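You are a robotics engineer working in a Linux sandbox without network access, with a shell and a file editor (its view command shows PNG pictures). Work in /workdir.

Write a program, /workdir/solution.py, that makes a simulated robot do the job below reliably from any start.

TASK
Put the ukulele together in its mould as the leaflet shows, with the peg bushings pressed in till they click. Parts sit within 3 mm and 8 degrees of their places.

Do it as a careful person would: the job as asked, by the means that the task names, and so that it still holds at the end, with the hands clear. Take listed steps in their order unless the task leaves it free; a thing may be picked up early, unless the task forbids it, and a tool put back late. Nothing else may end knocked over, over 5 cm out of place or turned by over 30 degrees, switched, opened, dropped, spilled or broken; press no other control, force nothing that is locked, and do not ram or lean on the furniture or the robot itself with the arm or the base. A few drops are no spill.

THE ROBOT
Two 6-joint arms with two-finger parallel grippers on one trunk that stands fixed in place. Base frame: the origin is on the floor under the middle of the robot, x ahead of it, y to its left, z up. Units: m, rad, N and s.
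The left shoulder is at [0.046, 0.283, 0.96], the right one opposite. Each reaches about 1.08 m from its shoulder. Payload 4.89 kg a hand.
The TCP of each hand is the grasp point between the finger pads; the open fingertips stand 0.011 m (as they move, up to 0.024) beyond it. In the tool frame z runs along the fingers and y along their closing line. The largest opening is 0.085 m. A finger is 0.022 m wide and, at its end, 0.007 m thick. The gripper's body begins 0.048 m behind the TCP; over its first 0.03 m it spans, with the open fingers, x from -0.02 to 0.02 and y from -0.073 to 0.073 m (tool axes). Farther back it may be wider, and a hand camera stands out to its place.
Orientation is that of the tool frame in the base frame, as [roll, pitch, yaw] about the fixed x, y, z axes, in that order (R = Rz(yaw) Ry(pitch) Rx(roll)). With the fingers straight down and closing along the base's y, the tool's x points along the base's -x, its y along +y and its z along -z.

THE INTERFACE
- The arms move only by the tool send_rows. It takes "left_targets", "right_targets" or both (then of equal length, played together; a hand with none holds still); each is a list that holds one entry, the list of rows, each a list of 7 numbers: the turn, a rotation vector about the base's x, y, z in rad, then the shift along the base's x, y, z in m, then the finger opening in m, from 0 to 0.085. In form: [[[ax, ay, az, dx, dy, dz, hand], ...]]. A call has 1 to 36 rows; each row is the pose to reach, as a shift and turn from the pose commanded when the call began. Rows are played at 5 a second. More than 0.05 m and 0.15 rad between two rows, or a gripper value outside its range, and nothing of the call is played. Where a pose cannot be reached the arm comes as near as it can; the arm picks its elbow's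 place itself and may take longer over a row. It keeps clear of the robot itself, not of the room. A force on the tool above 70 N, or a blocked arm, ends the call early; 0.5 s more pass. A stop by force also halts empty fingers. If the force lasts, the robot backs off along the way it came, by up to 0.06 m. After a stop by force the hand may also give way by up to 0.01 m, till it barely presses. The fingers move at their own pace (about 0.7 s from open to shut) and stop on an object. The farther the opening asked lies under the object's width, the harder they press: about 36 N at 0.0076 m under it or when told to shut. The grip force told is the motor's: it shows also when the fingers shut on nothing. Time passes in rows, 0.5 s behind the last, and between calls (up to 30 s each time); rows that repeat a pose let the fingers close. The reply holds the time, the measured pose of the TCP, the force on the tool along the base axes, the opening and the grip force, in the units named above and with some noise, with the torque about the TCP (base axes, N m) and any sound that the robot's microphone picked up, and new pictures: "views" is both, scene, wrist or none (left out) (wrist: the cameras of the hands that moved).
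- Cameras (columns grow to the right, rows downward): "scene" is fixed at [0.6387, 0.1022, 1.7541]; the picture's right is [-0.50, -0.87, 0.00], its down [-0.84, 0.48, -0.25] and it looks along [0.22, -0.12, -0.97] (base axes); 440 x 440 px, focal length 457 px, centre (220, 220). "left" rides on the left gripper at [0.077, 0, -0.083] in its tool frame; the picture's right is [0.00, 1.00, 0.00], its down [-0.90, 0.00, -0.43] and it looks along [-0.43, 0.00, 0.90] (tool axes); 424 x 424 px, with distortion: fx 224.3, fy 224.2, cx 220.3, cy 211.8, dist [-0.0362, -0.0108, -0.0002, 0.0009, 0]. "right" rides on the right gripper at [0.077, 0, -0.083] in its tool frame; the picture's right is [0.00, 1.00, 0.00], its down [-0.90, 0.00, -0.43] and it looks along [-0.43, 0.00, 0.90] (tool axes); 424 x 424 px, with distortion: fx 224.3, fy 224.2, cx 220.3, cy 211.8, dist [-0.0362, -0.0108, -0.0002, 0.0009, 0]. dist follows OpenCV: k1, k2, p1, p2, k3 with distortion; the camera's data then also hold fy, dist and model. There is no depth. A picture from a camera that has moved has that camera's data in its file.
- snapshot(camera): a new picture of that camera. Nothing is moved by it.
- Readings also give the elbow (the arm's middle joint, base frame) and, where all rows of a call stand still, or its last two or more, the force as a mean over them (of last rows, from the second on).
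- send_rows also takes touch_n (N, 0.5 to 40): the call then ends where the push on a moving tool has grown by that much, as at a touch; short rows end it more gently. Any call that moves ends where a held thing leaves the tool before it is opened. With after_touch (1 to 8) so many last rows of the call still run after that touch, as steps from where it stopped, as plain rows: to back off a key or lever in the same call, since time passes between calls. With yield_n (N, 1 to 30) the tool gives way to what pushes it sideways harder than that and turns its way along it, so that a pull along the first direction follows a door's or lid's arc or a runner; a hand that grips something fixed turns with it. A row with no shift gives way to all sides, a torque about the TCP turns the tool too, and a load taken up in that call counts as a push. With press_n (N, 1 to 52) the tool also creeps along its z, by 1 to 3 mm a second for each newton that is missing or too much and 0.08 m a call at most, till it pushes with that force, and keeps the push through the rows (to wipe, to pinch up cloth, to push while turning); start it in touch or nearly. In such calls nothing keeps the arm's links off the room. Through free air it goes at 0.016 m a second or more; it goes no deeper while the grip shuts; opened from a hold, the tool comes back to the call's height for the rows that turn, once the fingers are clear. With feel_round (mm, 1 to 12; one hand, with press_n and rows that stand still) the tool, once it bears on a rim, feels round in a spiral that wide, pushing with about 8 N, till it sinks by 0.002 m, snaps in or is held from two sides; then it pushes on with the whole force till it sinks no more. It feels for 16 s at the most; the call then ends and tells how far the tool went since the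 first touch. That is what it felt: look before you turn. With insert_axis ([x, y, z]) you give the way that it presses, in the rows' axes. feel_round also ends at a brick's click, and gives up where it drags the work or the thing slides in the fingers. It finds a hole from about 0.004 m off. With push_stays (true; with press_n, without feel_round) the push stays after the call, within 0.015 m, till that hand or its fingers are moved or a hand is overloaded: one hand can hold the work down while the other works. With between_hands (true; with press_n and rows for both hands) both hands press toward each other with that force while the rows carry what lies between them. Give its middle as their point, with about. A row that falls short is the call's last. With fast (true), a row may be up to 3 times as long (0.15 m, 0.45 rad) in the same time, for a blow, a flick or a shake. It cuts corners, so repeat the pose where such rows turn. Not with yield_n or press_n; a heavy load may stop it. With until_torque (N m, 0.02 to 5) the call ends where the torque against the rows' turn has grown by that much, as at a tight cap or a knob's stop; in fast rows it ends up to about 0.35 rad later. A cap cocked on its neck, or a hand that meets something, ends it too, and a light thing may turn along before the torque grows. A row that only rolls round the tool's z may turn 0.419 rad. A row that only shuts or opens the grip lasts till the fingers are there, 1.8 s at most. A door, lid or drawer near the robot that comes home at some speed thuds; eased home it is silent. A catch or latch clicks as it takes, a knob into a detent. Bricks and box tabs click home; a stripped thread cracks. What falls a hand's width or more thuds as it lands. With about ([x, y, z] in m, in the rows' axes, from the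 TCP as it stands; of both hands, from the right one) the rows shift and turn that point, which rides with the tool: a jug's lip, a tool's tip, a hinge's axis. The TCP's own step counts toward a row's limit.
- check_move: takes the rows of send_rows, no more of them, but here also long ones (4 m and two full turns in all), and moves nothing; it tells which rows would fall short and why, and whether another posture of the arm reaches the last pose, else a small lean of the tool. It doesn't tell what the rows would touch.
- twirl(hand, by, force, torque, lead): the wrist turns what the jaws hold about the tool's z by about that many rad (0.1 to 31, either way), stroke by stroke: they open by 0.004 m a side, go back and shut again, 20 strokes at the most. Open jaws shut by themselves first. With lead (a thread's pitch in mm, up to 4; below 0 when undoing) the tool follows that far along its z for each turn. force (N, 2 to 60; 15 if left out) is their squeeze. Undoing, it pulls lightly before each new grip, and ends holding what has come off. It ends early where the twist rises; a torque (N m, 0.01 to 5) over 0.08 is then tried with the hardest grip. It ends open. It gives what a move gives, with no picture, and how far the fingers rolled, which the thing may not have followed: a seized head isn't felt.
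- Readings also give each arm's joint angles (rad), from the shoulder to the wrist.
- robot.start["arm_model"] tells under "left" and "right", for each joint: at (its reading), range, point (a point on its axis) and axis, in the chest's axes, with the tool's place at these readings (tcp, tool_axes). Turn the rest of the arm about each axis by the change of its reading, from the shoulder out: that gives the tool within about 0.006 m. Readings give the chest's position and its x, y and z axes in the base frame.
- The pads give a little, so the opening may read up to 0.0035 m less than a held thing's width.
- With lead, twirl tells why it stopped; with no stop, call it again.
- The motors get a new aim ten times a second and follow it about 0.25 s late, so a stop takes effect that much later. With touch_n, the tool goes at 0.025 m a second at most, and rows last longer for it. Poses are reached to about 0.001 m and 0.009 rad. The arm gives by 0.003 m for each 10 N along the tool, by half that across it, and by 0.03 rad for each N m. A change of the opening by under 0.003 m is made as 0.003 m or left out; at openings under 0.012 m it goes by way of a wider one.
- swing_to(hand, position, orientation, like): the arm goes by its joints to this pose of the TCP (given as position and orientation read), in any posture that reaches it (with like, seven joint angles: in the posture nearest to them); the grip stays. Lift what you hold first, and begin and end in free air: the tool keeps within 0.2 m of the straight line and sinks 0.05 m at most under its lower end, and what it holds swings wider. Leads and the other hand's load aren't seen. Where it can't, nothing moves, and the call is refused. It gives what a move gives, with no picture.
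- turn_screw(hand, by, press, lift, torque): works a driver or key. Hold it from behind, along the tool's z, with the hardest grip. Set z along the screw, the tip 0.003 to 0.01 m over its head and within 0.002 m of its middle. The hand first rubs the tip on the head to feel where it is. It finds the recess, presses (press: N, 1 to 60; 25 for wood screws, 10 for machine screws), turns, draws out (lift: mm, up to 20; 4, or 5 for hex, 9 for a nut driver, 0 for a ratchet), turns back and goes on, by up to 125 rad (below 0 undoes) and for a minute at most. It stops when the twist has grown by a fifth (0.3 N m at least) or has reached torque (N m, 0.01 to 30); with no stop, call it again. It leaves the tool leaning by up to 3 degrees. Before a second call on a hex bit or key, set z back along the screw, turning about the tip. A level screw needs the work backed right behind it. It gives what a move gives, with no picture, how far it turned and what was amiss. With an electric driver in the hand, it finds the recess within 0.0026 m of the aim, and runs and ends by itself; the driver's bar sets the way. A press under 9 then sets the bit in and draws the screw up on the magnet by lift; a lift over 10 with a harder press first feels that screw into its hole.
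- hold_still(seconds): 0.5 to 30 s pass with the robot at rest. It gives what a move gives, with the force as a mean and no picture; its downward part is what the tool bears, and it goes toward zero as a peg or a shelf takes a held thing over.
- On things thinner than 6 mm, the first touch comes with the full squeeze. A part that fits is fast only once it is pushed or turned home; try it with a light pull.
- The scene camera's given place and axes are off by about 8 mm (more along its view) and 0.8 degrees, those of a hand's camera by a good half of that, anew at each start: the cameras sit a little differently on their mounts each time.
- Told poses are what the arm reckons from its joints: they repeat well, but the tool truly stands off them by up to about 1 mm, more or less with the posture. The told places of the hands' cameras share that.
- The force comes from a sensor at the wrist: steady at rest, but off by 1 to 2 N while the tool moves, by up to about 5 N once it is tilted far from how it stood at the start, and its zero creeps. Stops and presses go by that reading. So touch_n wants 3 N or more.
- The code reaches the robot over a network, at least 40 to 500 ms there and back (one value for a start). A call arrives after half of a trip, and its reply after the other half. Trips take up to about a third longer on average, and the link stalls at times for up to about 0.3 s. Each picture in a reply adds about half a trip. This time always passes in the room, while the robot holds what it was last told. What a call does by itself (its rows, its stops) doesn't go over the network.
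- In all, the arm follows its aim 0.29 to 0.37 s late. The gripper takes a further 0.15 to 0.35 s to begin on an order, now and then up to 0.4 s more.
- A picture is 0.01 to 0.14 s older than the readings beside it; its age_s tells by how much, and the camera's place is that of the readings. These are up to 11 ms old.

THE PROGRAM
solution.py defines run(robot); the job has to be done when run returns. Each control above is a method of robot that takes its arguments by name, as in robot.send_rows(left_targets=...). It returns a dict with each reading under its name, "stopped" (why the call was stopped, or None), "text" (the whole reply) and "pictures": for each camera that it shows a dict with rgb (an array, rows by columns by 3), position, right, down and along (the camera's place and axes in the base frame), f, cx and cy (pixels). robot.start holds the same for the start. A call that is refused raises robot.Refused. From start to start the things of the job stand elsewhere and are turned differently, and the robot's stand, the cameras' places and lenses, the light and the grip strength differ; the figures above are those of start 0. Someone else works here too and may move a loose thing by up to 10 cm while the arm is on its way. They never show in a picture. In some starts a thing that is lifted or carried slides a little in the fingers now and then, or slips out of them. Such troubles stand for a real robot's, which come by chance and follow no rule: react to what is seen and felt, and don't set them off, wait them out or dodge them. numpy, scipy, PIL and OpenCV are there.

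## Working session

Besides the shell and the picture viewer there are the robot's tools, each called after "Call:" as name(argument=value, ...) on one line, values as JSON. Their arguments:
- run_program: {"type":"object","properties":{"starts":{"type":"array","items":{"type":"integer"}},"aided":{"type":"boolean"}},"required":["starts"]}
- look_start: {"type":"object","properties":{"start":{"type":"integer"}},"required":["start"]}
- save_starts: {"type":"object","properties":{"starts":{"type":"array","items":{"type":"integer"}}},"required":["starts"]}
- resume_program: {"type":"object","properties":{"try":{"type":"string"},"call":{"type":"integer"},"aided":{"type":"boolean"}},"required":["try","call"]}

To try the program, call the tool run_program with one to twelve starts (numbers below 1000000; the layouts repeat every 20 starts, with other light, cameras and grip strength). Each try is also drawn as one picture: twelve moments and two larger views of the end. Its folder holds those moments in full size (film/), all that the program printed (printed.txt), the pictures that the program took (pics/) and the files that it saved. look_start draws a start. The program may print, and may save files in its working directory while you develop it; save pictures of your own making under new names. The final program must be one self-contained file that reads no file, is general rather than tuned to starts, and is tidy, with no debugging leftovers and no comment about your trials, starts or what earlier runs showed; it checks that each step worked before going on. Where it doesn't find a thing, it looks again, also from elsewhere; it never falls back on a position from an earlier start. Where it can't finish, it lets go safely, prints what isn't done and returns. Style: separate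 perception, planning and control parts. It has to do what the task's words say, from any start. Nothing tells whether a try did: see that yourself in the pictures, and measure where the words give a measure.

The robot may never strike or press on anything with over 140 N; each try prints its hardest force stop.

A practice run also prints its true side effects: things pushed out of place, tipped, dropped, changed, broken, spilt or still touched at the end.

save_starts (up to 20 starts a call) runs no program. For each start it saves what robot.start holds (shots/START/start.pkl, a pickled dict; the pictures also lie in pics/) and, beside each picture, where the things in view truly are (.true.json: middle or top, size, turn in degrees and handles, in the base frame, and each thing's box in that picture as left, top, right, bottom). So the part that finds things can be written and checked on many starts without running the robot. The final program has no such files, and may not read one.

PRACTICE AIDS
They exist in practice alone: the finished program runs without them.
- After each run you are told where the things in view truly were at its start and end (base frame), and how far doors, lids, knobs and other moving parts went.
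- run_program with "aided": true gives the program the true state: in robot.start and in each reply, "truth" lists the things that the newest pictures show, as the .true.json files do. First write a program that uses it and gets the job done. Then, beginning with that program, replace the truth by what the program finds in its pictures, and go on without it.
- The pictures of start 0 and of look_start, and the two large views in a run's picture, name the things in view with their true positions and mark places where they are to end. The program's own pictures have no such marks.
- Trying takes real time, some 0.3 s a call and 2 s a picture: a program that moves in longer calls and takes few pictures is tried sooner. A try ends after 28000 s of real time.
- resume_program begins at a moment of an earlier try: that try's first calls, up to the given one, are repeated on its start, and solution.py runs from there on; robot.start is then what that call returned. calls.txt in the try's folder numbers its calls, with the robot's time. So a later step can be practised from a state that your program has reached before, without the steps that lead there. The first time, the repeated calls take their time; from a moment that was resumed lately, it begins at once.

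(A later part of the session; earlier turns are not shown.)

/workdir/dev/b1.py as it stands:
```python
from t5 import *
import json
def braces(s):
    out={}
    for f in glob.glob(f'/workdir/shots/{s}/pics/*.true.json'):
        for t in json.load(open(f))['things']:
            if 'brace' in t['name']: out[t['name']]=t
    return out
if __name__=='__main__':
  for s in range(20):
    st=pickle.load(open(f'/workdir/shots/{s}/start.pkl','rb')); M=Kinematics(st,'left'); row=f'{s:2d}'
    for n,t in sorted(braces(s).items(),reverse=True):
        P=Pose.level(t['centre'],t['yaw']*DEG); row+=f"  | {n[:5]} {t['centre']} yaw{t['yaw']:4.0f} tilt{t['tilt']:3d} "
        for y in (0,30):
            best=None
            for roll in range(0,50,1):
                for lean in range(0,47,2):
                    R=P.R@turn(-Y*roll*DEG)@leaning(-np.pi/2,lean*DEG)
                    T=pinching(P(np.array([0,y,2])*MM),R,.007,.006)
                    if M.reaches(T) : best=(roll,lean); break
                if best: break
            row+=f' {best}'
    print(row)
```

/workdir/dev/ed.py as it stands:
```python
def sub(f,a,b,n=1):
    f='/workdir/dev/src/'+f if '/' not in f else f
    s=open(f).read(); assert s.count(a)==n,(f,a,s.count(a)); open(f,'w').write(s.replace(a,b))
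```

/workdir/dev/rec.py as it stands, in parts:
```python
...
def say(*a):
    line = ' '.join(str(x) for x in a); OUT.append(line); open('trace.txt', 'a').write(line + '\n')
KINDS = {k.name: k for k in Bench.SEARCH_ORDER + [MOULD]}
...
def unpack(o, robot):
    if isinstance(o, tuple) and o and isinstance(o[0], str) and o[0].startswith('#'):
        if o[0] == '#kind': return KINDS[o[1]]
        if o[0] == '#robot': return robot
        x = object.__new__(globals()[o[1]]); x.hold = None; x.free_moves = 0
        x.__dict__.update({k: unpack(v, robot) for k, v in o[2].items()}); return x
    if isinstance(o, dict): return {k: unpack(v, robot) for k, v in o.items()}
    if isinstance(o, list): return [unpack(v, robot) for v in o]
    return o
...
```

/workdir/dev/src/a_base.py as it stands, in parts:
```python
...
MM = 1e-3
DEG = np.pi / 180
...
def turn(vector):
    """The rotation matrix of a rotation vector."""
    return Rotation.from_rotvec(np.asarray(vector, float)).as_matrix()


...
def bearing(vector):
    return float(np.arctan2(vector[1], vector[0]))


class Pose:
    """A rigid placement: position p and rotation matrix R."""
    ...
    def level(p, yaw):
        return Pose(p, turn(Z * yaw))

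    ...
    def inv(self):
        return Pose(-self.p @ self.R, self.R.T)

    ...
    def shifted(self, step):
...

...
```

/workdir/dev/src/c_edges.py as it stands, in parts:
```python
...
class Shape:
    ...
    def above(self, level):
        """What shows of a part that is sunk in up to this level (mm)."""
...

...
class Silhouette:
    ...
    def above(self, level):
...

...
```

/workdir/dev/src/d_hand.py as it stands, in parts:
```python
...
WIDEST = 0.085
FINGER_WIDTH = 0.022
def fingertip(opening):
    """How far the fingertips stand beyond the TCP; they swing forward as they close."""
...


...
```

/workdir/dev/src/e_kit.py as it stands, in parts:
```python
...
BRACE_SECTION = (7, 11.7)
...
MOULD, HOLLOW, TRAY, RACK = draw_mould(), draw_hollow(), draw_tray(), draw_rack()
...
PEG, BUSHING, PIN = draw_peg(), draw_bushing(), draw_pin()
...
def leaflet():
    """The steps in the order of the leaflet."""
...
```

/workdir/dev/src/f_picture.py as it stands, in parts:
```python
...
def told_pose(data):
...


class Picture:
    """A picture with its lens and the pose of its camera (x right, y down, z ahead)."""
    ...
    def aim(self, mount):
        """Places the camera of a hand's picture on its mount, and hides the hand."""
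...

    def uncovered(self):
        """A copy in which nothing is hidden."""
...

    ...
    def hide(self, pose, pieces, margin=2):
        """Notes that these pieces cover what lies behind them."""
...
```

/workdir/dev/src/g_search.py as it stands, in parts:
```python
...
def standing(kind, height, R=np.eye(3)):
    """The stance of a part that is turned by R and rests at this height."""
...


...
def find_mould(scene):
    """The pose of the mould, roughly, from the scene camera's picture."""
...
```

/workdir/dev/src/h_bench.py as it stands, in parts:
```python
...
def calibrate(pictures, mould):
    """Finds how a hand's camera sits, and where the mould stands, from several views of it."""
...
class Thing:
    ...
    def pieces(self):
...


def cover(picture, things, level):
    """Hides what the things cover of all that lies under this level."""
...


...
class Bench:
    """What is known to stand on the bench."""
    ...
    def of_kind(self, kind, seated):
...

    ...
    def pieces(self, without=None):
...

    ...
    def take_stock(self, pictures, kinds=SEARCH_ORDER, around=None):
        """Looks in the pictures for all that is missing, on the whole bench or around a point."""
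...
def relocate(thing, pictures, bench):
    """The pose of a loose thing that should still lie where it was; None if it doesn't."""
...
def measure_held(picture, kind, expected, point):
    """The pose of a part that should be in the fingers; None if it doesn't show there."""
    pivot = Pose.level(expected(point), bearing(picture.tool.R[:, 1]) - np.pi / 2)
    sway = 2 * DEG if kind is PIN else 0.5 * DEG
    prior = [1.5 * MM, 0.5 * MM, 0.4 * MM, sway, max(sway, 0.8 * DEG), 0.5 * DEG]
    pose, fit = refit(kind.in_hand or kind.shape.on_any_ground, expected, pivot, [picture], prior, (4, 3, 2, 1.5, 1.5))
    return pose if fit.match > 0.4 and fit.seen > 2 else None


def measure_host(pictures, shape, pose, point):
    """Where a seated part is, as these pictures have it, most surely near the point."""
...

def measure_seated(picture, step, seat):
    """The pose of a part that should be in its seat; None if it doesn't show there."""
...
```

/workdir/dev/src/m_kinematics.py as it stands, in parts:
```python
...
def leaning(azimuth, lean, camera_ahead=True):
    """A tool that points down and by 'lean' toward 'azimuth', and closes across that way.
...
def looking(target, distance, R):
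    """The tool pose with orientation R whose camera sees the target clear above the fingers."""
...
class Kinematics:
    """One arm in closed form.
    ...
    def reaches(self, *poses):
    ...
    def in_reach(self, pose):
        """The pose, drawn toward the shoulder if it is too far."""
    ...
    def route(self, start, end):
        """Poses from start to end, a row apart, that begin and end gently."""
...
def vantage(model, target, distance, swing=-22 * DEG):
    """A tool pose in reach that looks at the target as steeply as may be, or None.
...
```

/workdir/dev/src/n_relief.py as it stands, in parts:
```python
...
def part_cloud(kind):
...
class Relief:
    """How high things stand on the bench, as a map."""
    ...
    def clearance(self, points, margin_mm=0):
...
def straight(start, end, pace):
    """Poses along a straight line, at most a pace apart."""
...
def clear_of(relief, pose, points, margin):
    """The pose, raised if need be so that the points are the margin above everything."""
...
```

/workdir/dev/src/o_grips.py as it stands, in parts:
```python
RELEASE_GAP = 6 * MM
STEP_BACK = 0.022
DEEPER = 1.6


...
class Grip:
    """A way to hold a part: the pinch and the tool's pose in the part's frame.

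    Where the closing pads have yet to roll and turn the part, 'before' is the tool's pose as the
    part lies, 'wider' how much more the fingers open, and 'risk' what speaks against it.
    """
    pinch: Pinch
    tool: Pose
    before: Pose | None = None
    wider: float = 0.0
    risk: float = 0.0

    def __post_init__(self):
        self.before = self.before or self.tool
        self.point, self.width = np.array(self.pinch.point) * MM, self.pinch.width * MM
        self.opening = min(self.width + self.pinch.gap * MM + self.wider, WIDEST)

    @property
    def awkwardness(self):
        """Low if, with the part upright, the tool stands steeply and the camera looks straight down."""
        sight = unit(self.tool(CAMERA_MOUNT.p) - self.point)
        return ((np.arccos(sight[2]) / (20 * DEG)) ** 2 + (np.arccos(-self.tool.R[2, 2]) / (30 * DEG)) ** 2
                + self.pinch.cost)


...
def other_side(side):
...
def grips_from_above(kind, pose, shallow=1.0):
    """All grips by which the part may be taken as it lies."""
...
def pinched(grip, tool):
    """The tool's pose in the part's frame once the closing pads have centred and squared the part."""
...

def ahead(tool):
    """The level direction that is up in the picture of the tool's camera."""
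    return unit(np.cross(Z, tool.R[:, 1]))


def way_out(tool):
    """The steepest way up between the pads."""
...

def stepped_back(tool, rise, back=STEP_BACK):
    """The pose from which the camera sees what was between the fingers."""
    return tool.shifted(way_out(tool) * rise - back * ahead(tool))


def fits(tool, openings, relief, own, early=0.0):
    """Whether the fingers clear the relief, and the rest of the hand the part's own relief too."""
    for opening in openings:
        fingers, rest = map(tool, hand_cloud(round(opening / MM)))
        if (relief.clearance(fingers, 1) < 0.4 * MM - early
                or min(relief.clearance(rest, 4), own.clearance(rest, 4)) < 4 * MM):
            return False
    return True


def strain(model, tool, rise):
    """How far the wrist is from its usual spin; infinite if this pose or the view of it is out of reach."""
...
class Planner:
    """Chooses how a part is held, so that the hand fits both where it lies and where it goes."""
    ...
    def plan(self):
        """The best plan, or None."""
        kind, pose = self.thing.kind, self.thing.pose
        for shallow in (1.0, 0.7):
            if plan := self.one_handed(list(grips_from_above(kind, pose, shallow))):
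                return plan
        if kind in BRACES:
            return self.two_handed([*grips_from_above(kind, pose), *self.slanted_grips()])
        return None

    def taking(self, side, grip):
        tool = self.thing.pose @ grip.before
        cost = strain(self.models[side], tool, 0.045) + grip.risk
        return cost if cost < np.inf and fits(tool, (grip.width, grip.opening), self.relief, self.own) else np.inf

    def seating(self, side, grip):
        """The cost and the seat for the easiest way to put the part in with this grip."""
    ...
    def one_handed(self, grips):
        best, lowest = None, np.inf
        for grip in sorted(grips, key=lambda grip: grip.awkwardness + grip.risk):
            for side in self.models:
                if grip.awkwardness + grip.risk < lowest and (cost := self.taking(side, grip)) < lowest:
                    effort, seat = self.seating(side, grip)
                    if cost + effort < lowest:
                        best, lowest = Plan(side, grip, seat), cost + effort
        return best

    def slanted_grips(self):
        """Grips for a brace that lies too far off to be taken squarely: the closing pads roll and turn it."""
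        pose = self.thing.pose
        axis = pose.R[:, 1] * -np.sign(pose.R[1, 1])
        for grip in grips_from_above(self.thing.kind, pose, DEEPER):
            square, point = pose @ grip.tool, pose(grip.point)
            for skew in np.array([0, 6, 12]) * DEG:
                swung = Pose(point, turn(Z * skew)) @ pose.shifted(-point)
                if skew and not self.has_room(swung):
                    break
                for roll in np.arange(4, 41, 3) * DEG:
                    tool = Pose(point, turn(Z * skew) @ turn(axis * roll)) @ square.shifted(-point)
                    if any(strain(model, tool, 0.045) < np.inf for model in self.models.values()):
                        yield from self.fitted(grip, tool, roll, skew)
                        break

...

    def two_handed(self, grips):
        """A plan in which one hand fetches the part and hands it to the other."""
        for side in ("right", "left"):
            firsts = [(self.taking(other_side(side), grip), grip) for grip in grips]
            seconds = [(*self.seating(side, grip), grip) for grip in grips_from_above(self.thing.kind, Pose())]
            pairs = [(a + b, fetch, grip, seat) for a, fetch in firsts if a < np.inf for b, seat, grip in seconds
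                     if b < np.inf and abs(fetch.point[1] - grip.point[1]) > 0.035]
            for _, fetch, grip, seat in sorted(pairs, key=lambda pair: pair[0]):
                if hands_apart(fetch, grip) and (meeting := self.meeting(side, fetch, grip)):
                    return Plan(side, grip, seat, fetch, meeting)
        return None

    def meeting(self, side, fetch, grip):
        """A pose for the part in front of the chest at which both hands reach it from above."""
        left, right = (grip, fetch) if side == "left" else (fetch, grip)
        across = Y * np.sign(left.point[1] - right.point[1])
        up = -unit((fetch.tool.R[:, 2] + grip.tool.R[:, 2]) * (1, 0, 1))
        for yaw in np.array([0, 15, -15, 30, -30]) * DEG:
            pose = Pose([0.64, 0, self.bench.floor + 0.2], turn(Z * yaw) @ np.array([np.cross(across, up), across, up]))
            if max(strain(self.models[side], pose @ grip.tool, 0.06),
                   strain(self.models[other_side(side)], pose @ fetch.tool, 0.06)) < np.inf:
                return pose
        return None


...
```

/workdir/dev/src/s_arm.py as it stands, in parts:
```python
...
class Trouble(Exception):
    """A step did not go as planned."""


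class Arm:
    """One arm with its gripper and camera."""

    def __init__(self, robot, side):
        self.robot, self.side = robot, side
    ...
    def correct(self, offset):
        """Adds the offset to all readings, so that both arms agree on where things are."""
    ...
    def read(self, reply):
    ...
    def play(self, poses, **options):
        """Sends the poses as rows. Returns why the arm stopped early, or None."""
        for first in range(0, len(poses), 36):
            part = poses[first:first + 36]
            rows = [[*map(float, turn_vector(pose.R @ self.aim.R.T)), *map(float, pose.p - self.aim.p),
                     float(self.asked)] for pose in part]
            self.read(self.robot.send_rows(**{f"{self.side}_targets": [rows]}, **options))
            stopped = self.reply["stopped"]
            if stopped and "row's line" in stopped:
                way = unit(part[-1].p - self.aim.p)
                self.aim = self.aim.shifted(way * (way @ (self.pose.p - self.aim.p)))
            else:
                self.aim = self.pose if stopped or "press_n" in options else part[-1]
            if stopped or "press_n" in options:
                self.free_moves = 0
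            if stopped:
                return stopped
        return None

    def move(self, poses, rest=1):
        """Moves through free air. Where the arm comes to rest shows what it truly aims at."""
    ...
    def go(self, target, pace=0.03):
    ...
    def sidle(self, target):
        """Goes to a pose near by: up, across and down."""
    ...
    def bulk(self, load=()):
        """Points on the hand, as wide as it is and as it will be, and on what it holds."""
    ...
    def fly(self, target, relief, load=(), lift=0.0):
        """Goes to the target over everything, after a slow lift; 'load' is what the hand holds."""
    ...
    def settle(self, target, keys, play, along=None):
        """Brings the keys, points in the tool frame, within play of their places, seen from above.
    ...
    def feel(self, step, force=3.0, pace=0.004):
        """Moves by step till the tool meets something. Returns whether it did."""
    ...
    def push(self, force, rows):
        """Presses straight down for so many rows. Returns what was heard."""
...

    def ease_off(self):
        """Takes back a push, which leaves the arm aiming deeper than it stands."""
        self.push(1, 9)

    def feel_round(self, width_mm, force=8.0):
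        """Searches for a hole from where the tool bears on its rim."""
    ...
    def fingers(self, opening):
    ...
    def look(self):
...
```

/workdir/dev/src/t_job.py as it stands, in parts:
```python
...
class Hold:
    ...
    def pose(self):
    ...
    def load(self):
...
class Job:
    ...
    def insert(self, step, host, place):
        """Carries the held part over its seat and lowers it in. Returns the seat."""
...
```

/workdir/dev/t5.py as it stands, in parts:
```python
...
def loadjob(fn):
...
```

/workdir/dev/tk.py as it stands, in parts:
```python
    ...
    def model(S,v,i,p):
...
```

View /workdir/runs/027_start22/film.png

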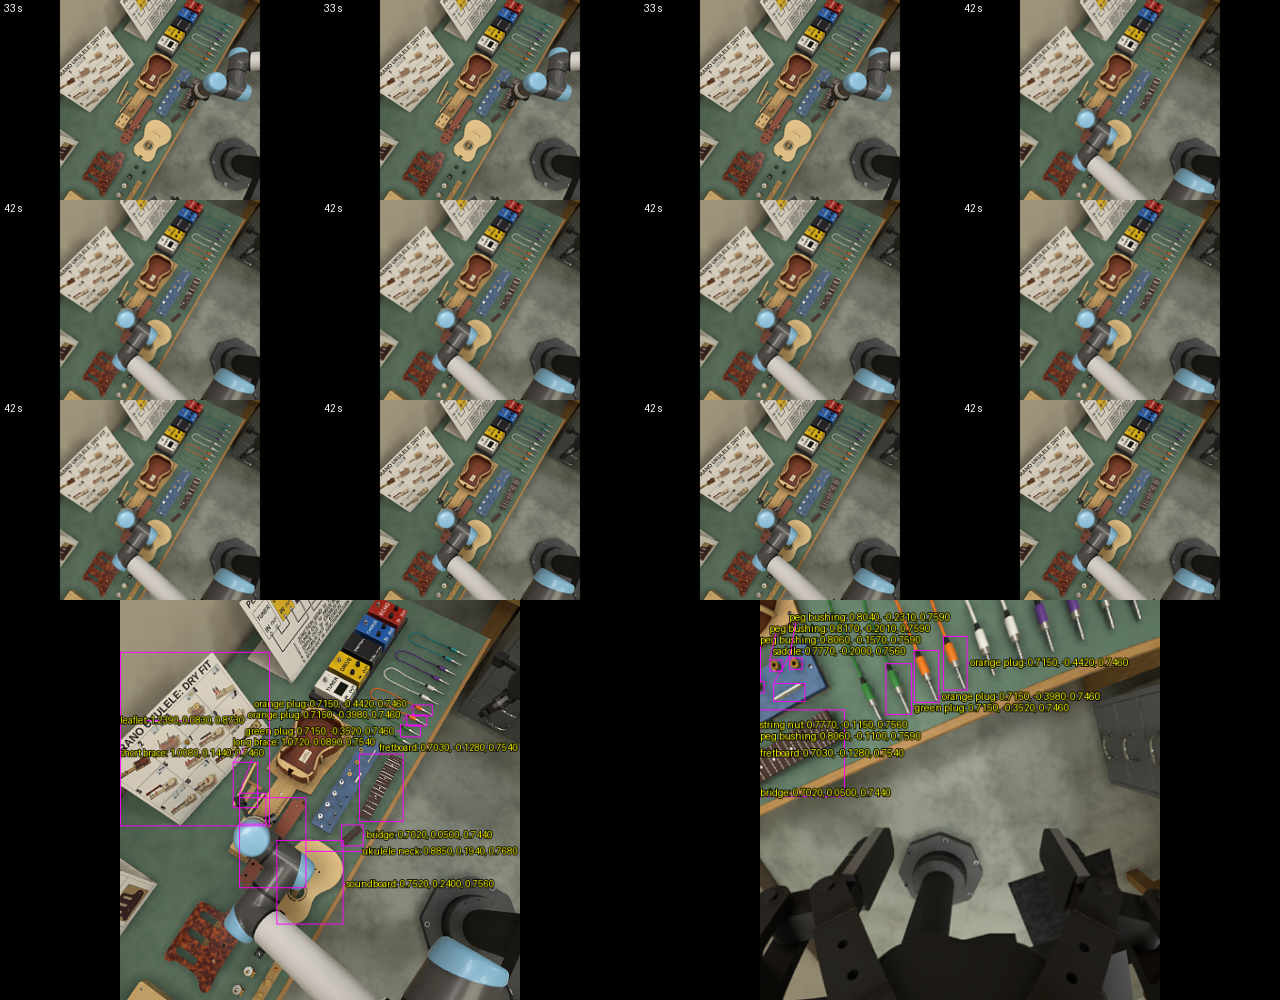

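```bash
cd /workdir/dev
mkdir -p old; cp src/o_grips.py src/t_job.py old/
python - <<'E'
from ed import sub
s=open('src/o_grips.py').read()
a=s.index('    def slanted_grips'); b=s.index('    def two_handed')
s=s[:a]+s[b:]
open('src/o_grips.py','w').write(s)
sub('o_grips.py','''STEP_BACK = 0.022
DEEPER = 1.6
''','''STEP_BACK = 0.022
FINGERTIP_EDGE = np.array([-FINGER_WIDTH / 2, 0, fingertip(0)])
''')
sub('o_grips.py','''    """A way to hold a part: the pinch and the tool's pose in the part's frame.

    Where the closing pads have yet to roll and turn the part, 'before' is the tool's pose as the
    part lies, 'wider' how much more the fingers open, and 'risk' what speaks against it.
    """
    pinch: Pinch
    tool: Pose
    before: Pose | None = None
    wider: float = 0.0
    risk: float = 0.0

    def __post_init__(self):
        self.before = self.before or self.tool
        self.point, self.width = np.array(self.pinch.point) * MM, self.pinch.width * MM
        self.opening = min(self.width + self.pinch.gap * MM + self.wider, WIDEST)
''','''    """A way to hold a part: the pinch and the tool's pose in the part's frame."""
    pinch: Pinch
    tool: Pose

    def __post_init__(self):
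        self.point, self.width = np.array(self.pinch.point) * MM, self.pinch.width * MM
        self.opening = min(self.width + self.pinch.gap * MM, WIDEST)
''')
sub('o_grips.py','''            return self.two_handed([*grips_from_above(kind, pose), *self.slanted_grips()])''','''            return self.two_handed(list(grips_from_above(kind, pose)))''')
sub('o_grips.py','''        tool = self.thing.pose @ grip.before
        cost = strain(self.models[side], tool, 0.045) + grip.risk
''','''        tool = self.thing.pose @ grip.tool
        cost = strain(self.models[side], tool, 0.045)
''')
sub('o_grips.py','''        for grip in sorted(grips, key=lambda grip: grip.awkwardness + grip.risk):
            for side in self.models:
                if grip.awkwardness + grip.risk < lowest and''','''        for grip in sorted(grips, key=lambda grip: grip.awkwardness):
            for side in self.models:
                if grip.awkwardness < lowest and''')
sub('o_grips.py','''            firsts = [(self.taking(other_side(side), grip), grip) for grip in grips]
            seconds = [(*self.seating(side, grip), grip) for grip in grips_from_above(self.thing.kind, Pose())]
            pairs = [(a + b, fetch, grip, seat) for a, fetch in firsts if a < np.inf for b, seat, grip in seconds
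''','''            firsts = [(cost, grip) for grip in grips if (cost := self.taking(other_side(side), grip)) < np.inf]
            seconds = [(*self.seating(side, grip), grip) for grip in grips_from_above(self.thing.kind, Pose()) if firsts]
            pairs = [(a + b, fetch, grip, seat) for a, fetch in firsts for b, seat, grip in seconds
''')
sub('o_grips.py','''        """A pose for the part in front of the chest at which both hands reach it from above."""''','''        """A pose for the part over the bench's front at which both hands reach it from above."""''')
sub('o_grips.py','''            pose = Pose([0.64, 0, self.bench.floor + 0.2], turn(Z * yaw) @ np.array([np.cross(across, up), across, up]))''',
'''            pose = Pose(self.bench.mould(np.array([0, -0.245, 0.13])),
                        turn(Z * yaw) @ np.array([np.cross(across, up), across, up]))''')
open('src/o_grips.py','a').write('''

def stroke_line(mould, brace):
    """The way of a fingertip that draws a far brace to the free bench beyond the mould's head.

    The brace comes along its length, off the rack, and then swings round the base board's corner.
    """
    axis = brace.pose.R[:, 1] * -np.sign(brace.pose.R[:, 1] @ mould.R[:, 0])
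    top = np.abs(brace.pose.R[2, [0, 2]]) @ BRACE_SECTION / 2 * MM
    start = brace.middle + axis * (brace.kind.radius - 0.028) + Z * top
    _, lane, height = mould.inv(start) / MM
    bend = (-310, lane - 8) if lane > 75 else (-325, 47)
    corners = [Pose(start)] + [Pose(mould(np.array([*corner, height]) * MM)) for corner in (bend, (-364, 3))]
    return [start] + [pose.p for a, b in zip(corners, corners[1:]) for pose in straight(a, b, 0.004)]


def plan_stroke(bench, model, brace):
    """The tool's poses along the stroke line, as steep as reach and room allow; None if they don't."""
    relief = Relief(bench.floor, bench.pieces(without=brace))
    points = stroke_line(bench.mould, brace)
    for azimuth in np.array([-36, -30, -24, 6, 12]) * DEG:
        for lean in np.arange(10, 50, 2) * DEG:
            R = leaning(azimuth, lean)
            poses = [Pose(point - R @ FINGERTIP_EDGE, R) for point in points]
            if model.reaches(poses[0].shifted(Z * 0.02), *poses[::4]):
                if all(fits(pose, (0,), relief, relief, early=MM) for pose in poses[::2]):
                    return poses
                break
    return None
''')
E
cat > b7.py <<'E'
from b1 import *
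base=loadjob('/workdir/runs/016_start22/state02.pkl')
def setup(s):
    st=pickle.load(open(f'/workdir/shots/{s}/start.pkl','rb')); models={k:Kinematics(st,k) for k in ('left','right')}
    b=Bench(base.bench.mould); b.things=[t for t in base.bench.things if t.kind not in BRACES]
    for n,t in braces(s).items():
        K=KINDS[n]; R=turn(Z*t['yaw']*DEG)
        if t['tilt']==90: R=R@turn(Y*np.pi/2)
        elif t['tilt']: R=R@turn(X*t['tilt']*DEG*(-1 if t['centre'][1]>.114 else 1))
        b.things.append(Thing(K,Pose(np.array(t['centre'])-R@K.middle,R)))
    return b,models
def gd(g,pose):
    T=pose@g.tool; return '%s y%d w%d lean%.0f az%.0f'%('A' if T.R[2,0]>0 else 'B',g.pinch.point[1],g.pinch.width,np.degrees(np.arccos(-T.R[2,2])),np.degrees(bearing(T.R[:,2])))
if __name__=='__main__':
  for s in range(20):
    b,models=setup(s); row=f'{s}'
    for step in leaflet()[:2]:
        th=b.of_kind(step.kind,False)[0]; t0=time.time(); p=Planner(b,models,th,step,b.mould).plan(); t1=time.time(); S=plan_stroke(b,models['left'],th)
        row+=f' | {p and p.side} {t1-t0:.1f}s '+('None' if S is None else 'lean%.0f az%.0f'%(np.degrees(np.arccos(-S[0].R[2,2])),np.degrees(bearing(S[0].R[:,2]))))
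        th.pose=b.mould@step.seat; th.seated=True
    print(row)
  b,models=setup(2)
  for step in leaflet()[:2]:
    th=b.of_kind(step.kind,False)[0]
    for flat in (0,1):
      for yaw in (18,26):
        R=turn(Z*yaw*DEG)@turn(Y*np.pi/2*flat); th.pose=standing(th.kind,b.floor,R).shifted(np.array([.963,.359,0])-R[:,1]*(th.kind.radius-.028))
        t0=time.time(); p=Planner(b,models,th,step,b.mould).plan()
        print(th.kind.name,flat,yaw,p and (p.side,gd(p.fetch or p.grip,th.pose),gd(p.grip,p.seat)),'%.1fs'%(time.time()-t0))
    th.pose=b.mould@step.seat; th.seated=True
E
python b7.py
```

```text
0 | None 1.5s lean24 az-36 | None 1.5s lean36 az-36
1 | None 1.4s lean22 az-36 | None 1.3s lean36 az-36
2 | None 1.1s lean18 az-36 | None 1.5s lean36 az-36
3 | None 1.0s lean18 az-36 | None 1.0s lean32 az-36
4 | None 0.7s lean20 az-36 | None 1.8s lean34 az-36
5 | None 0.7s lean20 az-36 | None 1.4s lean32 az-36
6 | None 1.1s lean18 az-36 | None 1.7s lean34 az-36
7 | None 1.3s lean16 az-36 | None 2.2s lean42 az-36
8 | None 1.1s lean22 az-36 | None 1.0s lean34 az-36
9 | None 1.2s lean24 az-36 | None 1.9s lean38 az-36
10 | None 1.2s lean18 az12 | None 1.0s lean34 az-36
11 | None 1.3s lean22 az-36 | None 1.4s lean40 az-36
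12 | None 1.2s lean22 az-36 | None 1.4s lean32 az-36
13 | None 0.9s lean22 az-36 | None 1.6s lean34 az-36
14 | None 1.6s None | None 1.9s lean36 az-36
15 | None 1.5s None | None 1.5s lean34 az-36
16 | None 1.5s lean24 az-36 | None 1.5s lean38 az-36
17 | None 1.2s None | None 1.7s lean36 az-36
18 | None 1.3s lean24 az-36 | None 1.5s lean36 az-36
19 | None 0.7s lean20 az-36 | None 1.1s lean42 az-36
short brace 0 18 ('left', 'A y0 w7 lean30 az-72', 'A y0 w7 lean30 az-0') 0.8s
short brace 0 26 ('left', 'A y0 w7 lean30 az-64', 'A y0 w7 lean30 az-0') 0.8s
short brace 1 18 ('right', 'B y40 w11 lean6 az108', 'A y0 w7 lean26 az-0') 3.0s
short brace 1 26 ('right', 'B y40 w11 lean6 az116', 'A y0 w7 lean26 az-0') 2.9s
long brace 0 18 ('left', 'A y60 w7 lean42 az-72', 'A y60 w7 lean42 az-0') 1.1s
long brace 0 26 ('left', 'A y60 w7 lean42 az-64', 'A y60 w7 lean42 az-0') 1.0s
long brace 1 18 ('right', 'B y60 w11 lean10 az108', 'A y0 w7 lean26 az-0') 3.3s
long brace 1 26 ('right', 'B y50 w11 lean6 az116', 'A y0 w7 lean26 az-0') 3.9s
```

```bash
cd /workdir/dev; python - <<'E'
s=open('src/o_grips.py').read()
a=s.index('def stroke_line')
s=s[:a]+'''def stroke_line(mould, brace):
    """The way of a fingertip that draws a far brace to the free bench beyond the mould's head.

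    The brace comes along its length, off the rack, and then swings round the base board's corner.
    """
    axis = brace.pose.R[:, 1] * -np.sign(brace.pose.R[:, 1] @ mould.R[:, 0])
    top = np.abs(brace.pose.R[2, [0, 2]]) @ BRACE_SECTION / 2 * MM
    start = brace.middle + axis * (brace.kind.radius - 0.028) + Z * top
    along, lane, height = mould.inv(start) / MM
    bends = [(-310, lane - 8)] if lane > 75 else [(along - 15, max(lane, 52)), (-325, 49)]
    corners = [Pose(start)] + [Pose(mould(np.array([*bend, height]) * MM)) for bend in (*bends, (-364, 3))]
    return [start] + [pose.p for a, b in zip(corners, corners[1:]) for pose in straight(a, b, 0.004)]


def plan_stroke(bench, model, brace):
    """The tool's poses along the stroke line, each as steep as the reach allows; None without room."""
    relief = Relief(bench.floor, bench.pieces(without=brace))
    points = stroke_line(bench.mould, brace)
    for azimuth in np.array([-36, -30, -24, 0, 6, 12]) * DEG:
        poses, turns = [], [leaning(azimuth, lean) for lean in np.arange(12, 50, 0.5) * DEG]
        for point in points[::-1]:
            while turns and not model.reaches(pose := Pose(point - turns[0] @ FINGERTIP_EDGE, turns[0])):
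                turns.pop(0)
            poses.insert(0, pose)
        if turns and all(fits(pose, (0,), relief, relief, early=MM, room=2) for pose in poses[::2]):
            return poses
    return None
'''
open('src/o_grips.py','w').write(s)
from ed import sub
sub('o_grips.py','def fits(tool, openings, relief, own, early=0.0):','def fits(tool, openings, relief, own, early=0.0, room=4):')
sub('o_grips.py','min(relief.clearance(rest, 4), own.clearance(rest, 4)) < 4 * MM','min(relief.clearance(rest, room), own.clearance(rest, room)) < room * MM')
E
cat > b8.py <<'E'
from b7 import *
for s in range(20):
    b,models=setup(s); row=f'{s}'
    for step in leaflet()[:2]:
        th=b.of_kind(step.kind,False)[0]; S=plan_stroke(b,models['left'],th); relief=Relief(b.floor,b.pieces(without=th))
        room=S and max(r for r in range(1,9) if all(fits(p,(0,),relief,relief,MM,r) for p in S[::2]) or r==1)
        row+=' | '+('None' if S is None else 'lean%.0f az%.0f room%d'%(np.degrees(np.arccos(-S[0].R[2,2])),np.degrees(bearing(S[0].R[:,2])),room))
        th.pose=b.mould@step.seat; th.seated=True
    print(row)
E
python b8.py
```

```text
0 | lean23 az-36 room8 | lean36 az-36 room8
1 | lean21 az-36 room8 | lean35 az-36 room8
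2 | lean17 az-36 room5 | lean36 az-36 room8
3 | lean18 az-36 room4 | lean30 az-36 room8
4 | lean19 az-36 room4 | lean34 az-36 room8
5 | lean20 az-36 room4 | lean32 az-36 room8
6 | lean17 az-36 room8 | lean32 az-36 room8
7 | lean16 az-36 room8 | lean40 az-36 room8
8 | lean21 az-36 room8 | lean34 az-36 room8
9 | lean24 az-36 room8 | lean37 az-36 room8
10 | lean17 az-36 room2 | lean33 az-36 room8
11 | lean22 az-36 room8 | lean39 az-36 room8
12 | lean22 az-36 room8 | lean31 az-36 room8
13 | lean21 az-36 room8 | lean33 az-36 room8
14 | lean19 az-36 room2 | lean36 az-36 room8
15 | lean19 az-36 room2 | lean34 az-36 room8
16 | lean23 az-36 room8 | lean38 az-36 room8
17 | lean21 az-36 room4 | lean36 az-36 room8
18 | lean24 az-36 room8 | lean35 az-36 room8
19 | lean20 az-36 room8 | lean42 az-36 room8
```

```bash
cd /workdir/dev; python - <<'E'
from ed import sub
sub('s_arm.py','''    """A step did not go as planned."""

''','''    """A step did not go as planned."""


class Lost(Trouble):
    """A part is not where it should be."""

''')
sub('s_arm.py','''            if stopped or "press_n" in options:
                self.free_moves = 0
            if stopped:
''','''            if stopped or "press_n" in options:
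                self.free_moves = 0
            if stopped and "left the tool" in stopped:
                raise Lost("the part slipped out of the fingers")
            if stopped:
''')
sub('s_arm.py','''    def ease_off(self):''','''    def drag(self, poses, force):
        """Follows the poses while pressing down, unless the tool gets caught."""
        self.push(force, 6)
        for first in range(0, len(poses) - 1, 12):
            rise = Z * (self.aim.p[2] - poses[first].p[2])
            rows = [pose.shifted(rise) for pose in poses[first + 1:first + 13]]
            if self.play(rows, press_n=force, insert_axis=[0, 0, -1]) or np.hypot(*self.force[:2]) > 1.5 * force:
                break
        self.ease_off()

    def ease_off(self):''')
sub('h_bench.py','''    pivot = Pose.level(expected(point), bearing(picture.tool.R[:, 1]) - np.pi / 2)
''','''    across, up = picture.tool.R[:, 1], way_out(picture.tool)
    pivot = Pose(expected(point), np.c_[np.cross(across, up), across, up])
''')
s=open('src/o_grips.py').read()
a=s.index('def ahead(tool)'); b=s.index('def stepped_back')
open('src/o_grips.py','w').write(s[:a]+s[b:])
open('src/d_hand.py','a').write('\n\n'+s[a:b].rstrip()+'\n')
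E
cat > src/t_job.py <<'E'


@dataclass
class Hold:
    """A part in a hand."""
    arm: Arm
    thing: Thing
    grip: Grip

    @property
    def pose(self):
        return self.arm.pose @ self.grip.tool.inv

    @property
    def load(self):
        return self.grip.tool.inv(part_cloud(self.thing.kind))


HOVER = 2.5
SURVEY = {"left": [(-280, -190), (-270, 10), (-125, 60), (30, 0), (-70, -200)],
          "right": [(190, -190), (175, 10), (55, -10), (50, -215)]}


class Job:
    """The assembly, step by step."""

    def __init__(self, robot):
        self.robot = robot
        self.arms = {side: Arm(robot, side) for side in ("left", "right")}
        self.models = {side: arm.model for side, arm in self.arms.items()}
        self.bench = self.working = self.hold = None

    # ---- getting about

    def relief(self, floor=0.0):
        return Relief(self.bench.floor + floor, self.bench.pieces(without=self.hold and self.hold.thing))

    def airspace(self):
        """What a hand has to clear in passing; things that are not of the kit count as 6 cm high."""
        return self.relief(0.06)

    def hover(self, arm, pose):
        """Flies the empty hand to the pose, or as near to it as is clear and in reach."""
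        arm.fly(arm.model.in_reach(clear_of(self.relief(), pose, arm.bulk(), 0.011)), self.airspace())

    def park(self, arm):
        spot_below = np.r_[arm.model.base[:2] + (0.55, 0), self.bench.floor + 0.04]
        arm.fly(vantage(arm.model, spot_below, 0.3), self.airspace())

    def use(self, side):
        """Clears the bench for this arm."""
        if self.working not in (None, side):
            self.park(self.arms[self.working])
        self.working = side
        return self.arms[side]

    def view(self, side, point, distance):
        arm = self.use(side)
        self.hover(arm, vantage(arm.model, point, distance))
        return arm.look()

    def survey(self):
        """Finds the mould, calibrates both hand cameras on it, and finds the parts."""
        scene = self.robot.start["pictures"]["scene"]
        self.bench = Bench(find_mould(Picture(scene, told_pose(scene)))[0])
        pictures = []
        for side, arm in self.arms.items():
            views = [self.view(side, self.bench.mould(np.array([u, v, 25]) * MM), 0.23) for u, v in SURVEY[side]]
            arm.mount, mould, _ = calibrate(views, self.bench.mould)
            if not pictures:
                self.bench = Bench(mould)
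            arm.correct(self.bench.mould.p - mould.p)
            for picture in views:
                picture.tool = picture.tool.shifted(arm.offset)
                picture.aim(arm.mount)
            pictures += views
        self.bench.take_stock(pictures)

    def look_for(self, kind, around):
        """Looks for a missing part, first around a point and then all over the bench."""
        side = "left" if around[1] > -0.08 else "right"
        self.arms[side].asked = WIDEST
        pictures = [self.view(side, around + Y * step, 0.2) for step in (0.04, -0.04)]
        self.bench.take_stock(pictures, [kind], around)

    # ---- taking a part

    def look_closely(self, arm, thing, tool):
        """Measures a loose thing once more, from behind the pose that is to take it."""
        pictures = []
        if thing.kind.radius > 0.05:
            self.hover(arm, looking(thing.middle, 0.09 + thing.kind.radius, tool.R))
            pictures.append(arm.look())
        self.hover(arm, stepped_back(tool, 0.015))
        pose = relocate(thing, pictures + [arm.look()], self.bench)
        if pose is None:
            raise Lost(f"the {thing.kind.name} has moved")
        thing.pose = pose

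    def draw_near(self, brace):
        """Draws a brace that lies too far off for a square grip to the free bench. Returns where to."""
        arm = self.use("left")
        arm.asked = 0.0
        if poses := plan_stroke(self.bench, arm.model, brace):
            self.look_closely(arm, brace, poses[0])
            poses = plan_stroke(self.bench, arm.model, brace)
        if not poses:
            raise Trouble(f"the {brace.kind.name} is out of reach")
        arm.sidle(poses[0].shifted(Z * 5 * MM))
        if arm.feel(-Z * 8 * MM):
            arm.drag(poses, 8)
        arm.go(arm.aim.shifted(Z * 0.015))
        return poses[-10](FINGERTIP_EDGE)

    def pinch(self, arm, thing, grip):
        """Closes the fingers on the thing."""
        arm.fingers(0)
        if not grip.width - min(3.5 * MM, grip.width / 2) < arm.opening < grip.width + 2.5 * MM:
            raise Lost(f"the fingers missed the {thing.kind.name}")
        self.hold = Hold(arm, thing, Grip(grip.pinch, pinched(grip, thing.pose.inv @ arm.pose)))

    def take(self, arm, thing, grip):
        """Takes a loose thing from above."""
        arm.asked = grip.opening
        self.look_closely(arm, thing, thing.pose @ grip.tool)
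        tool = thing.pose @ grip.tool
        arm.sidle(clear_of(self.relief(), tool, arm.bulk(), 5 * MM))
        if arm.feel(tool.p - arm.aim.p, force=4):
            if arm.pose.p[2] > tool.p[2] + 1.5 * MM:
                raise Lost(f"the fingers met something at the {thing.kind.name}")
            arm.go(arm.aim.shifted(Z * 0.7 * MM))
        elif thing.kind.pocket:
            arm.settle(tool, grip.tool.inv(grip.point)[None], 0.25 * MM, along=tool.R[:, 1])
        self.pinch(arm, thing, grip)

    def hand_over(self, plan):
        """Passes the held part to the other hand."""
        giver, taker, thing = self.hold.arm, self.arms[plan.side], self.hold.thing
        aside = Y * (0.13 if plan.side == "left" else -0.13)
        giver.fly(plan.meeting @ self.hold.grip.tool, self.airspace(), self.hold.load, lift=0.014)
        taker.asked = plan.grip.opening + RELEASE_GAP
        taker.fly(backed(plan.meeting @ plan.grip.tool, 0.05).shifted(aside), self.airspace())
        self.sight()
        thing.pose = self.hold.pose
        tool = thing.pose @ plan.grip.tool
        taker.move(straight(taker.aim, backed(tool, 0.05), 0.03) + straight(backed(tool, 0.05), tool, 0.008))
        self.pinch(taker, thing, plan.grip)
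        giver.fingers(giver.opening + 2 * RELEASE_GAP)
        away = backed(giver.aim, 0.05)
        giver.move(straight(giver.aim, away, 0.015) + straight(away, away.shifted(-aside), 0.03))
        self.use(plan.side)

    # ---- putting it in

    def sight(self):
        """Measures how the part sits in the fingers. Returns the picture, with the part hidden."""
        arm, kind, grip = self.hold.arm, self.hold.thing.kind, self.hold.grip
        picture = arm.look()
        pose = measure_held(picture, kind, self.hold.pose, grip.point)
        if pose is None:
            raise Lost(f"the {kind.name} is not in the fingers")
        self.hold.grip = Grip(grip.pinch, pose.inv @ arm.pose)
        picture.hide(pose, kind.pieces)
        return picture

    def find_seat(self, pictures, step, host, place, thing):
        """The pose that a part should take, as these pictures have it; 'place' is that pose in its host."""
        point = host.pose(place.p)
        for picture in pictures:
            cover(picture, [other for other in self.bench.things if other not in (host, thing)], point[2] + step.sunk * MM)
        shape = step.landmarks or (host.kind.shape if host.kind is MOULD else host.kind.shape.on_any_ground)
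        return measure_host(pictures, shape, host.pose, point) @ place

    def lower(self, step, seat, width):
        """Lowers the held part from over its seat. Returns whether it went in."""
        arm, tool = self.hold.arm, seat @ self.hold.grip.tool
        keys = self.hold.grip.tool.inv(np.c_[np.array(step.keys) * MM, np.zeros(len(step.keys))])

        def passing(x, z):
            return tool.shifted((seat.R[:, 0] * x + Z * z) * MM)

        def is_in():
            return (self.hold.pose.p - seat.p)[2] < (step.early + 1.5) * MM

        over = passing(step.lead_in[0][0] if step.lead_in else 0, step.entry + HOVER)
        arm.sidle(over)
        arm.settle(over, keys, step.play * MM)
        for x, z in step.lead_in:
            if arm.feel(passing(x, z).p - over.p, force=3, pace=0.002):
                return False
            over = passing(x, z)
        depth = step.early if step.drops else -1.5
        arm.feel(Z * (tool.p[2] + depth * MM - over.p[2]), force=3 if step.drops else 4, pace=0.002)
        if not is_in() and step.nudge:
            arm.push(step.nudge, 8)
            if not is_in():
                arm.feel_round(width)
                arm.push(step.nudge, 5)
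            arm.ease_off()
        return is_in()

    def insert(self, step, host, place):
        """Carries the held part over its seat and lowers it in. Returns the seat."""
        arm, thing, relief = self.hold.arm, self.hold.thing, self.relief()
        for attempt in range(3):
            pictures = []
            for back, aside in step.views:
                view = stepped_back(host.pose @ place @ self.hold.grip.tool, (step.entry + HOVER) * MM, back * MM)
                view = view.shifted(view.R[:, 1] * -np.sign(view.R[0, 1]) * aside * MM)
                view = clear_of(relief, view, arm.bulk(self.hold.load), 5 * MM)
                if attempt or pictures:
                    arm.sidle(view)
                else:
                    arm.fly(view, self.airspace(), self.hold.load, lift=0.014)
                pictures.append(self.sight())
            seat = self.find_seat(pictures, step, host, place, thing)
            if self.lower(step, seat, 1 + attempt):
                return seat
        raise Trouble(f"the {thing.kind.name} does not go in")

    def release(self):
        arm = self.hold.arm
        arm.fingers(max(arm.opening + RELEASE_GAP, 0.012))
        self.hold = None

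    def press_home(self, arm, seat):
        """Presses on a bushing's flange, a fingertip to each side of the post. Returns whether it clicked."""
        R = arm.aim.R
        edge = np.array([-np.sign(R[2, 0]) * FINGER_WIDTH / 2, 0, fingertip(0.0124)])
        over = Pose(seat(Z * 0.024) - R @ edge, R)
        arm.go(over)
        arm.fingers(0.0075)
        arm.feel(-Z * 0.016)
        if seat.inv(arm.pose(edge))[2] > 0.0125:
            arm.feel_round(2)
        clicked = "snap" in arm.push(34, 9)
        arm.ease_off()
        arm.fingers(0.014)
        arm.go(over)
        return clicked

    def inspect(self, arm, step, host, place, thing):
        """Looks whether the part sits in its seat."""
        relief, kind = self.relief(), step.kind
        above = clear_of(relief, arm.aim, arm.bulk(), 0.012)
        if kind.radius > 0.05:
            view = looking(thing.middle, 0.08 + kind.radius, above.R)
        else:
            view = stepped_back(above, 0)
        view = arm.model.in_reach(clear_of(relief, view, arm.bulk(), 0.012))
        arm.move(straight(arm.aim, above, 0.015) + [above] + arm.model.route(above, view))
        picture = arm.look()
        around = picture.uncovered()
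        around.clear[:] = picture.clear
        around.hide(thing.pose, kind.pieces)
        seat = self.find_seat([around], step, host, place, thing)
        cover(picture, [other for other in self.bench.things if other is not thing], seat(kind.corners)[:, 2].max())
        pose = measure_seated(picture, step, seat)
        if pose is None or np.linalg.norm(pose(kind.corners) - seat(kind.corners), axis=1).max() > 2.5 * MM:
            raise Lost(f"the {kind.name} is not in its place")
        thing.pose = pose

    def fit(self, step, thing, host, plan):
        place = host.pose.inv @ plan.seat
        if plan.fetch:
            self.take(self.use(other_side(plan.side)), thing, plan.fetch)
            self.hand_over(plan)
        else:
            self.take(self.use(plan.side), thing, plan.grip)
        arm = self.hold.arm
        seat = self.insert(step, host, place)
        self.release()
        thing.pose, thing.seated = seat, True
        if step.kind is BUSHING and not self.press_home(arm, seat):
            raise Trouble("the bushing did not click")
        self.inspect(arm, step, host, place, thing)

    def do(self, step):
        host = self.bench.of_kind(step.host, True)[0]
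        for _ in range(5):
            thing = self.bench.of_kind(step.kind, False)[0]
            around = thing.middle
            try:
                if plan := Planner(self.bench, self.models, thing, step, host.pose).plan():
                    return self.fit(step, thing, host, plan)
                if step.kind not in BRACES:
                    raise Trouble(f"there is no way to take the {step.kind.name}")
                around = self.draw_near(thing)
            except Lost as trouble:
                print(trouble)
                if thing.seated or self.hold:
                    raise
            self.bench.things.remove(thing)
            self.look_for(step.kind, around)
        raise Trouble(f"the {step.kind.name} is not in")
E
python - <<'E'
from ed import sub
sub('o_grips.py','''def fits(''','''def backed(tool, distance):
    return tool.shifted(-tool.R[:, 2] * distance)


def fits(''')
sub('/workdir/dev/rec.py','''        x.__dict__.update({k: unpack(v, robot) for k, v in o[2].items()}); return x''','''        x.__dict__.update({k: unpack(v, robot) for k, v in o[2].items()})
        if o[1] == 'Job': x.models = {s: a.model for s, a in x.arms.items()}
        return x''')
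open('rec.py','a').write('''
def gd(g, pose):
    T = pose @ g.tool; return '%s %s w%d lean%.0f az%.0f' % ('A' if T.R[2, 0] > 0 else 'B', np.round(g.pinch.point[:2]), g.pinch.width, np.degrees(np.arccos(-T.R[2, 2])), np.degrees(bearing(T.R[:, 2])))
def pd(t): return '%s %s yaw%.1f up%s' % (t.kind.name, (t.middle * 1e3).round(1), np.degrees(bearing(t.pose.R[:, 1])) - 90, t.pose.R[2].round(2))
_fit = Job.fit
def fit(self, step, thing, host, plan):
    say('  plan', plan.side, pd(thing), '|', gd(plan.fetch or plan.grip, thing.pose), '|', gd(plan.grip, plan.seat), 'call', self.robot.n); _fit(self, step, thing, host, plan)
Job.fit = fit
_drag = Arm.drag
def drag(self, poses, force):
    n = len(self.robot.log); _drag(self, poses, force)
    say('   drag', [(round(r['left_position'][2] * 1e3), np.round(r['left_force']).astype(int).tolist()) for _, _, r in self.robot.log[n:]], (self.pose(FINGERTIP_EDGE) * 1e3).round(1))
Arm.drag = drag
_look_for = Job.look_for
def look_for(self, kind, around):
    _look_for(self, kind, around); say('   look_for', around * 1e3, [pd(t) for t in self.bench.of_kind(kind, False)])
Job.look_for = look_for
''')
E
sed -i '1s/.*/STATE = None; FIRST = 0; LAST = 2/' x3.py; ./build.sh x3.py
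```

```text
2015 ../solution.py
```

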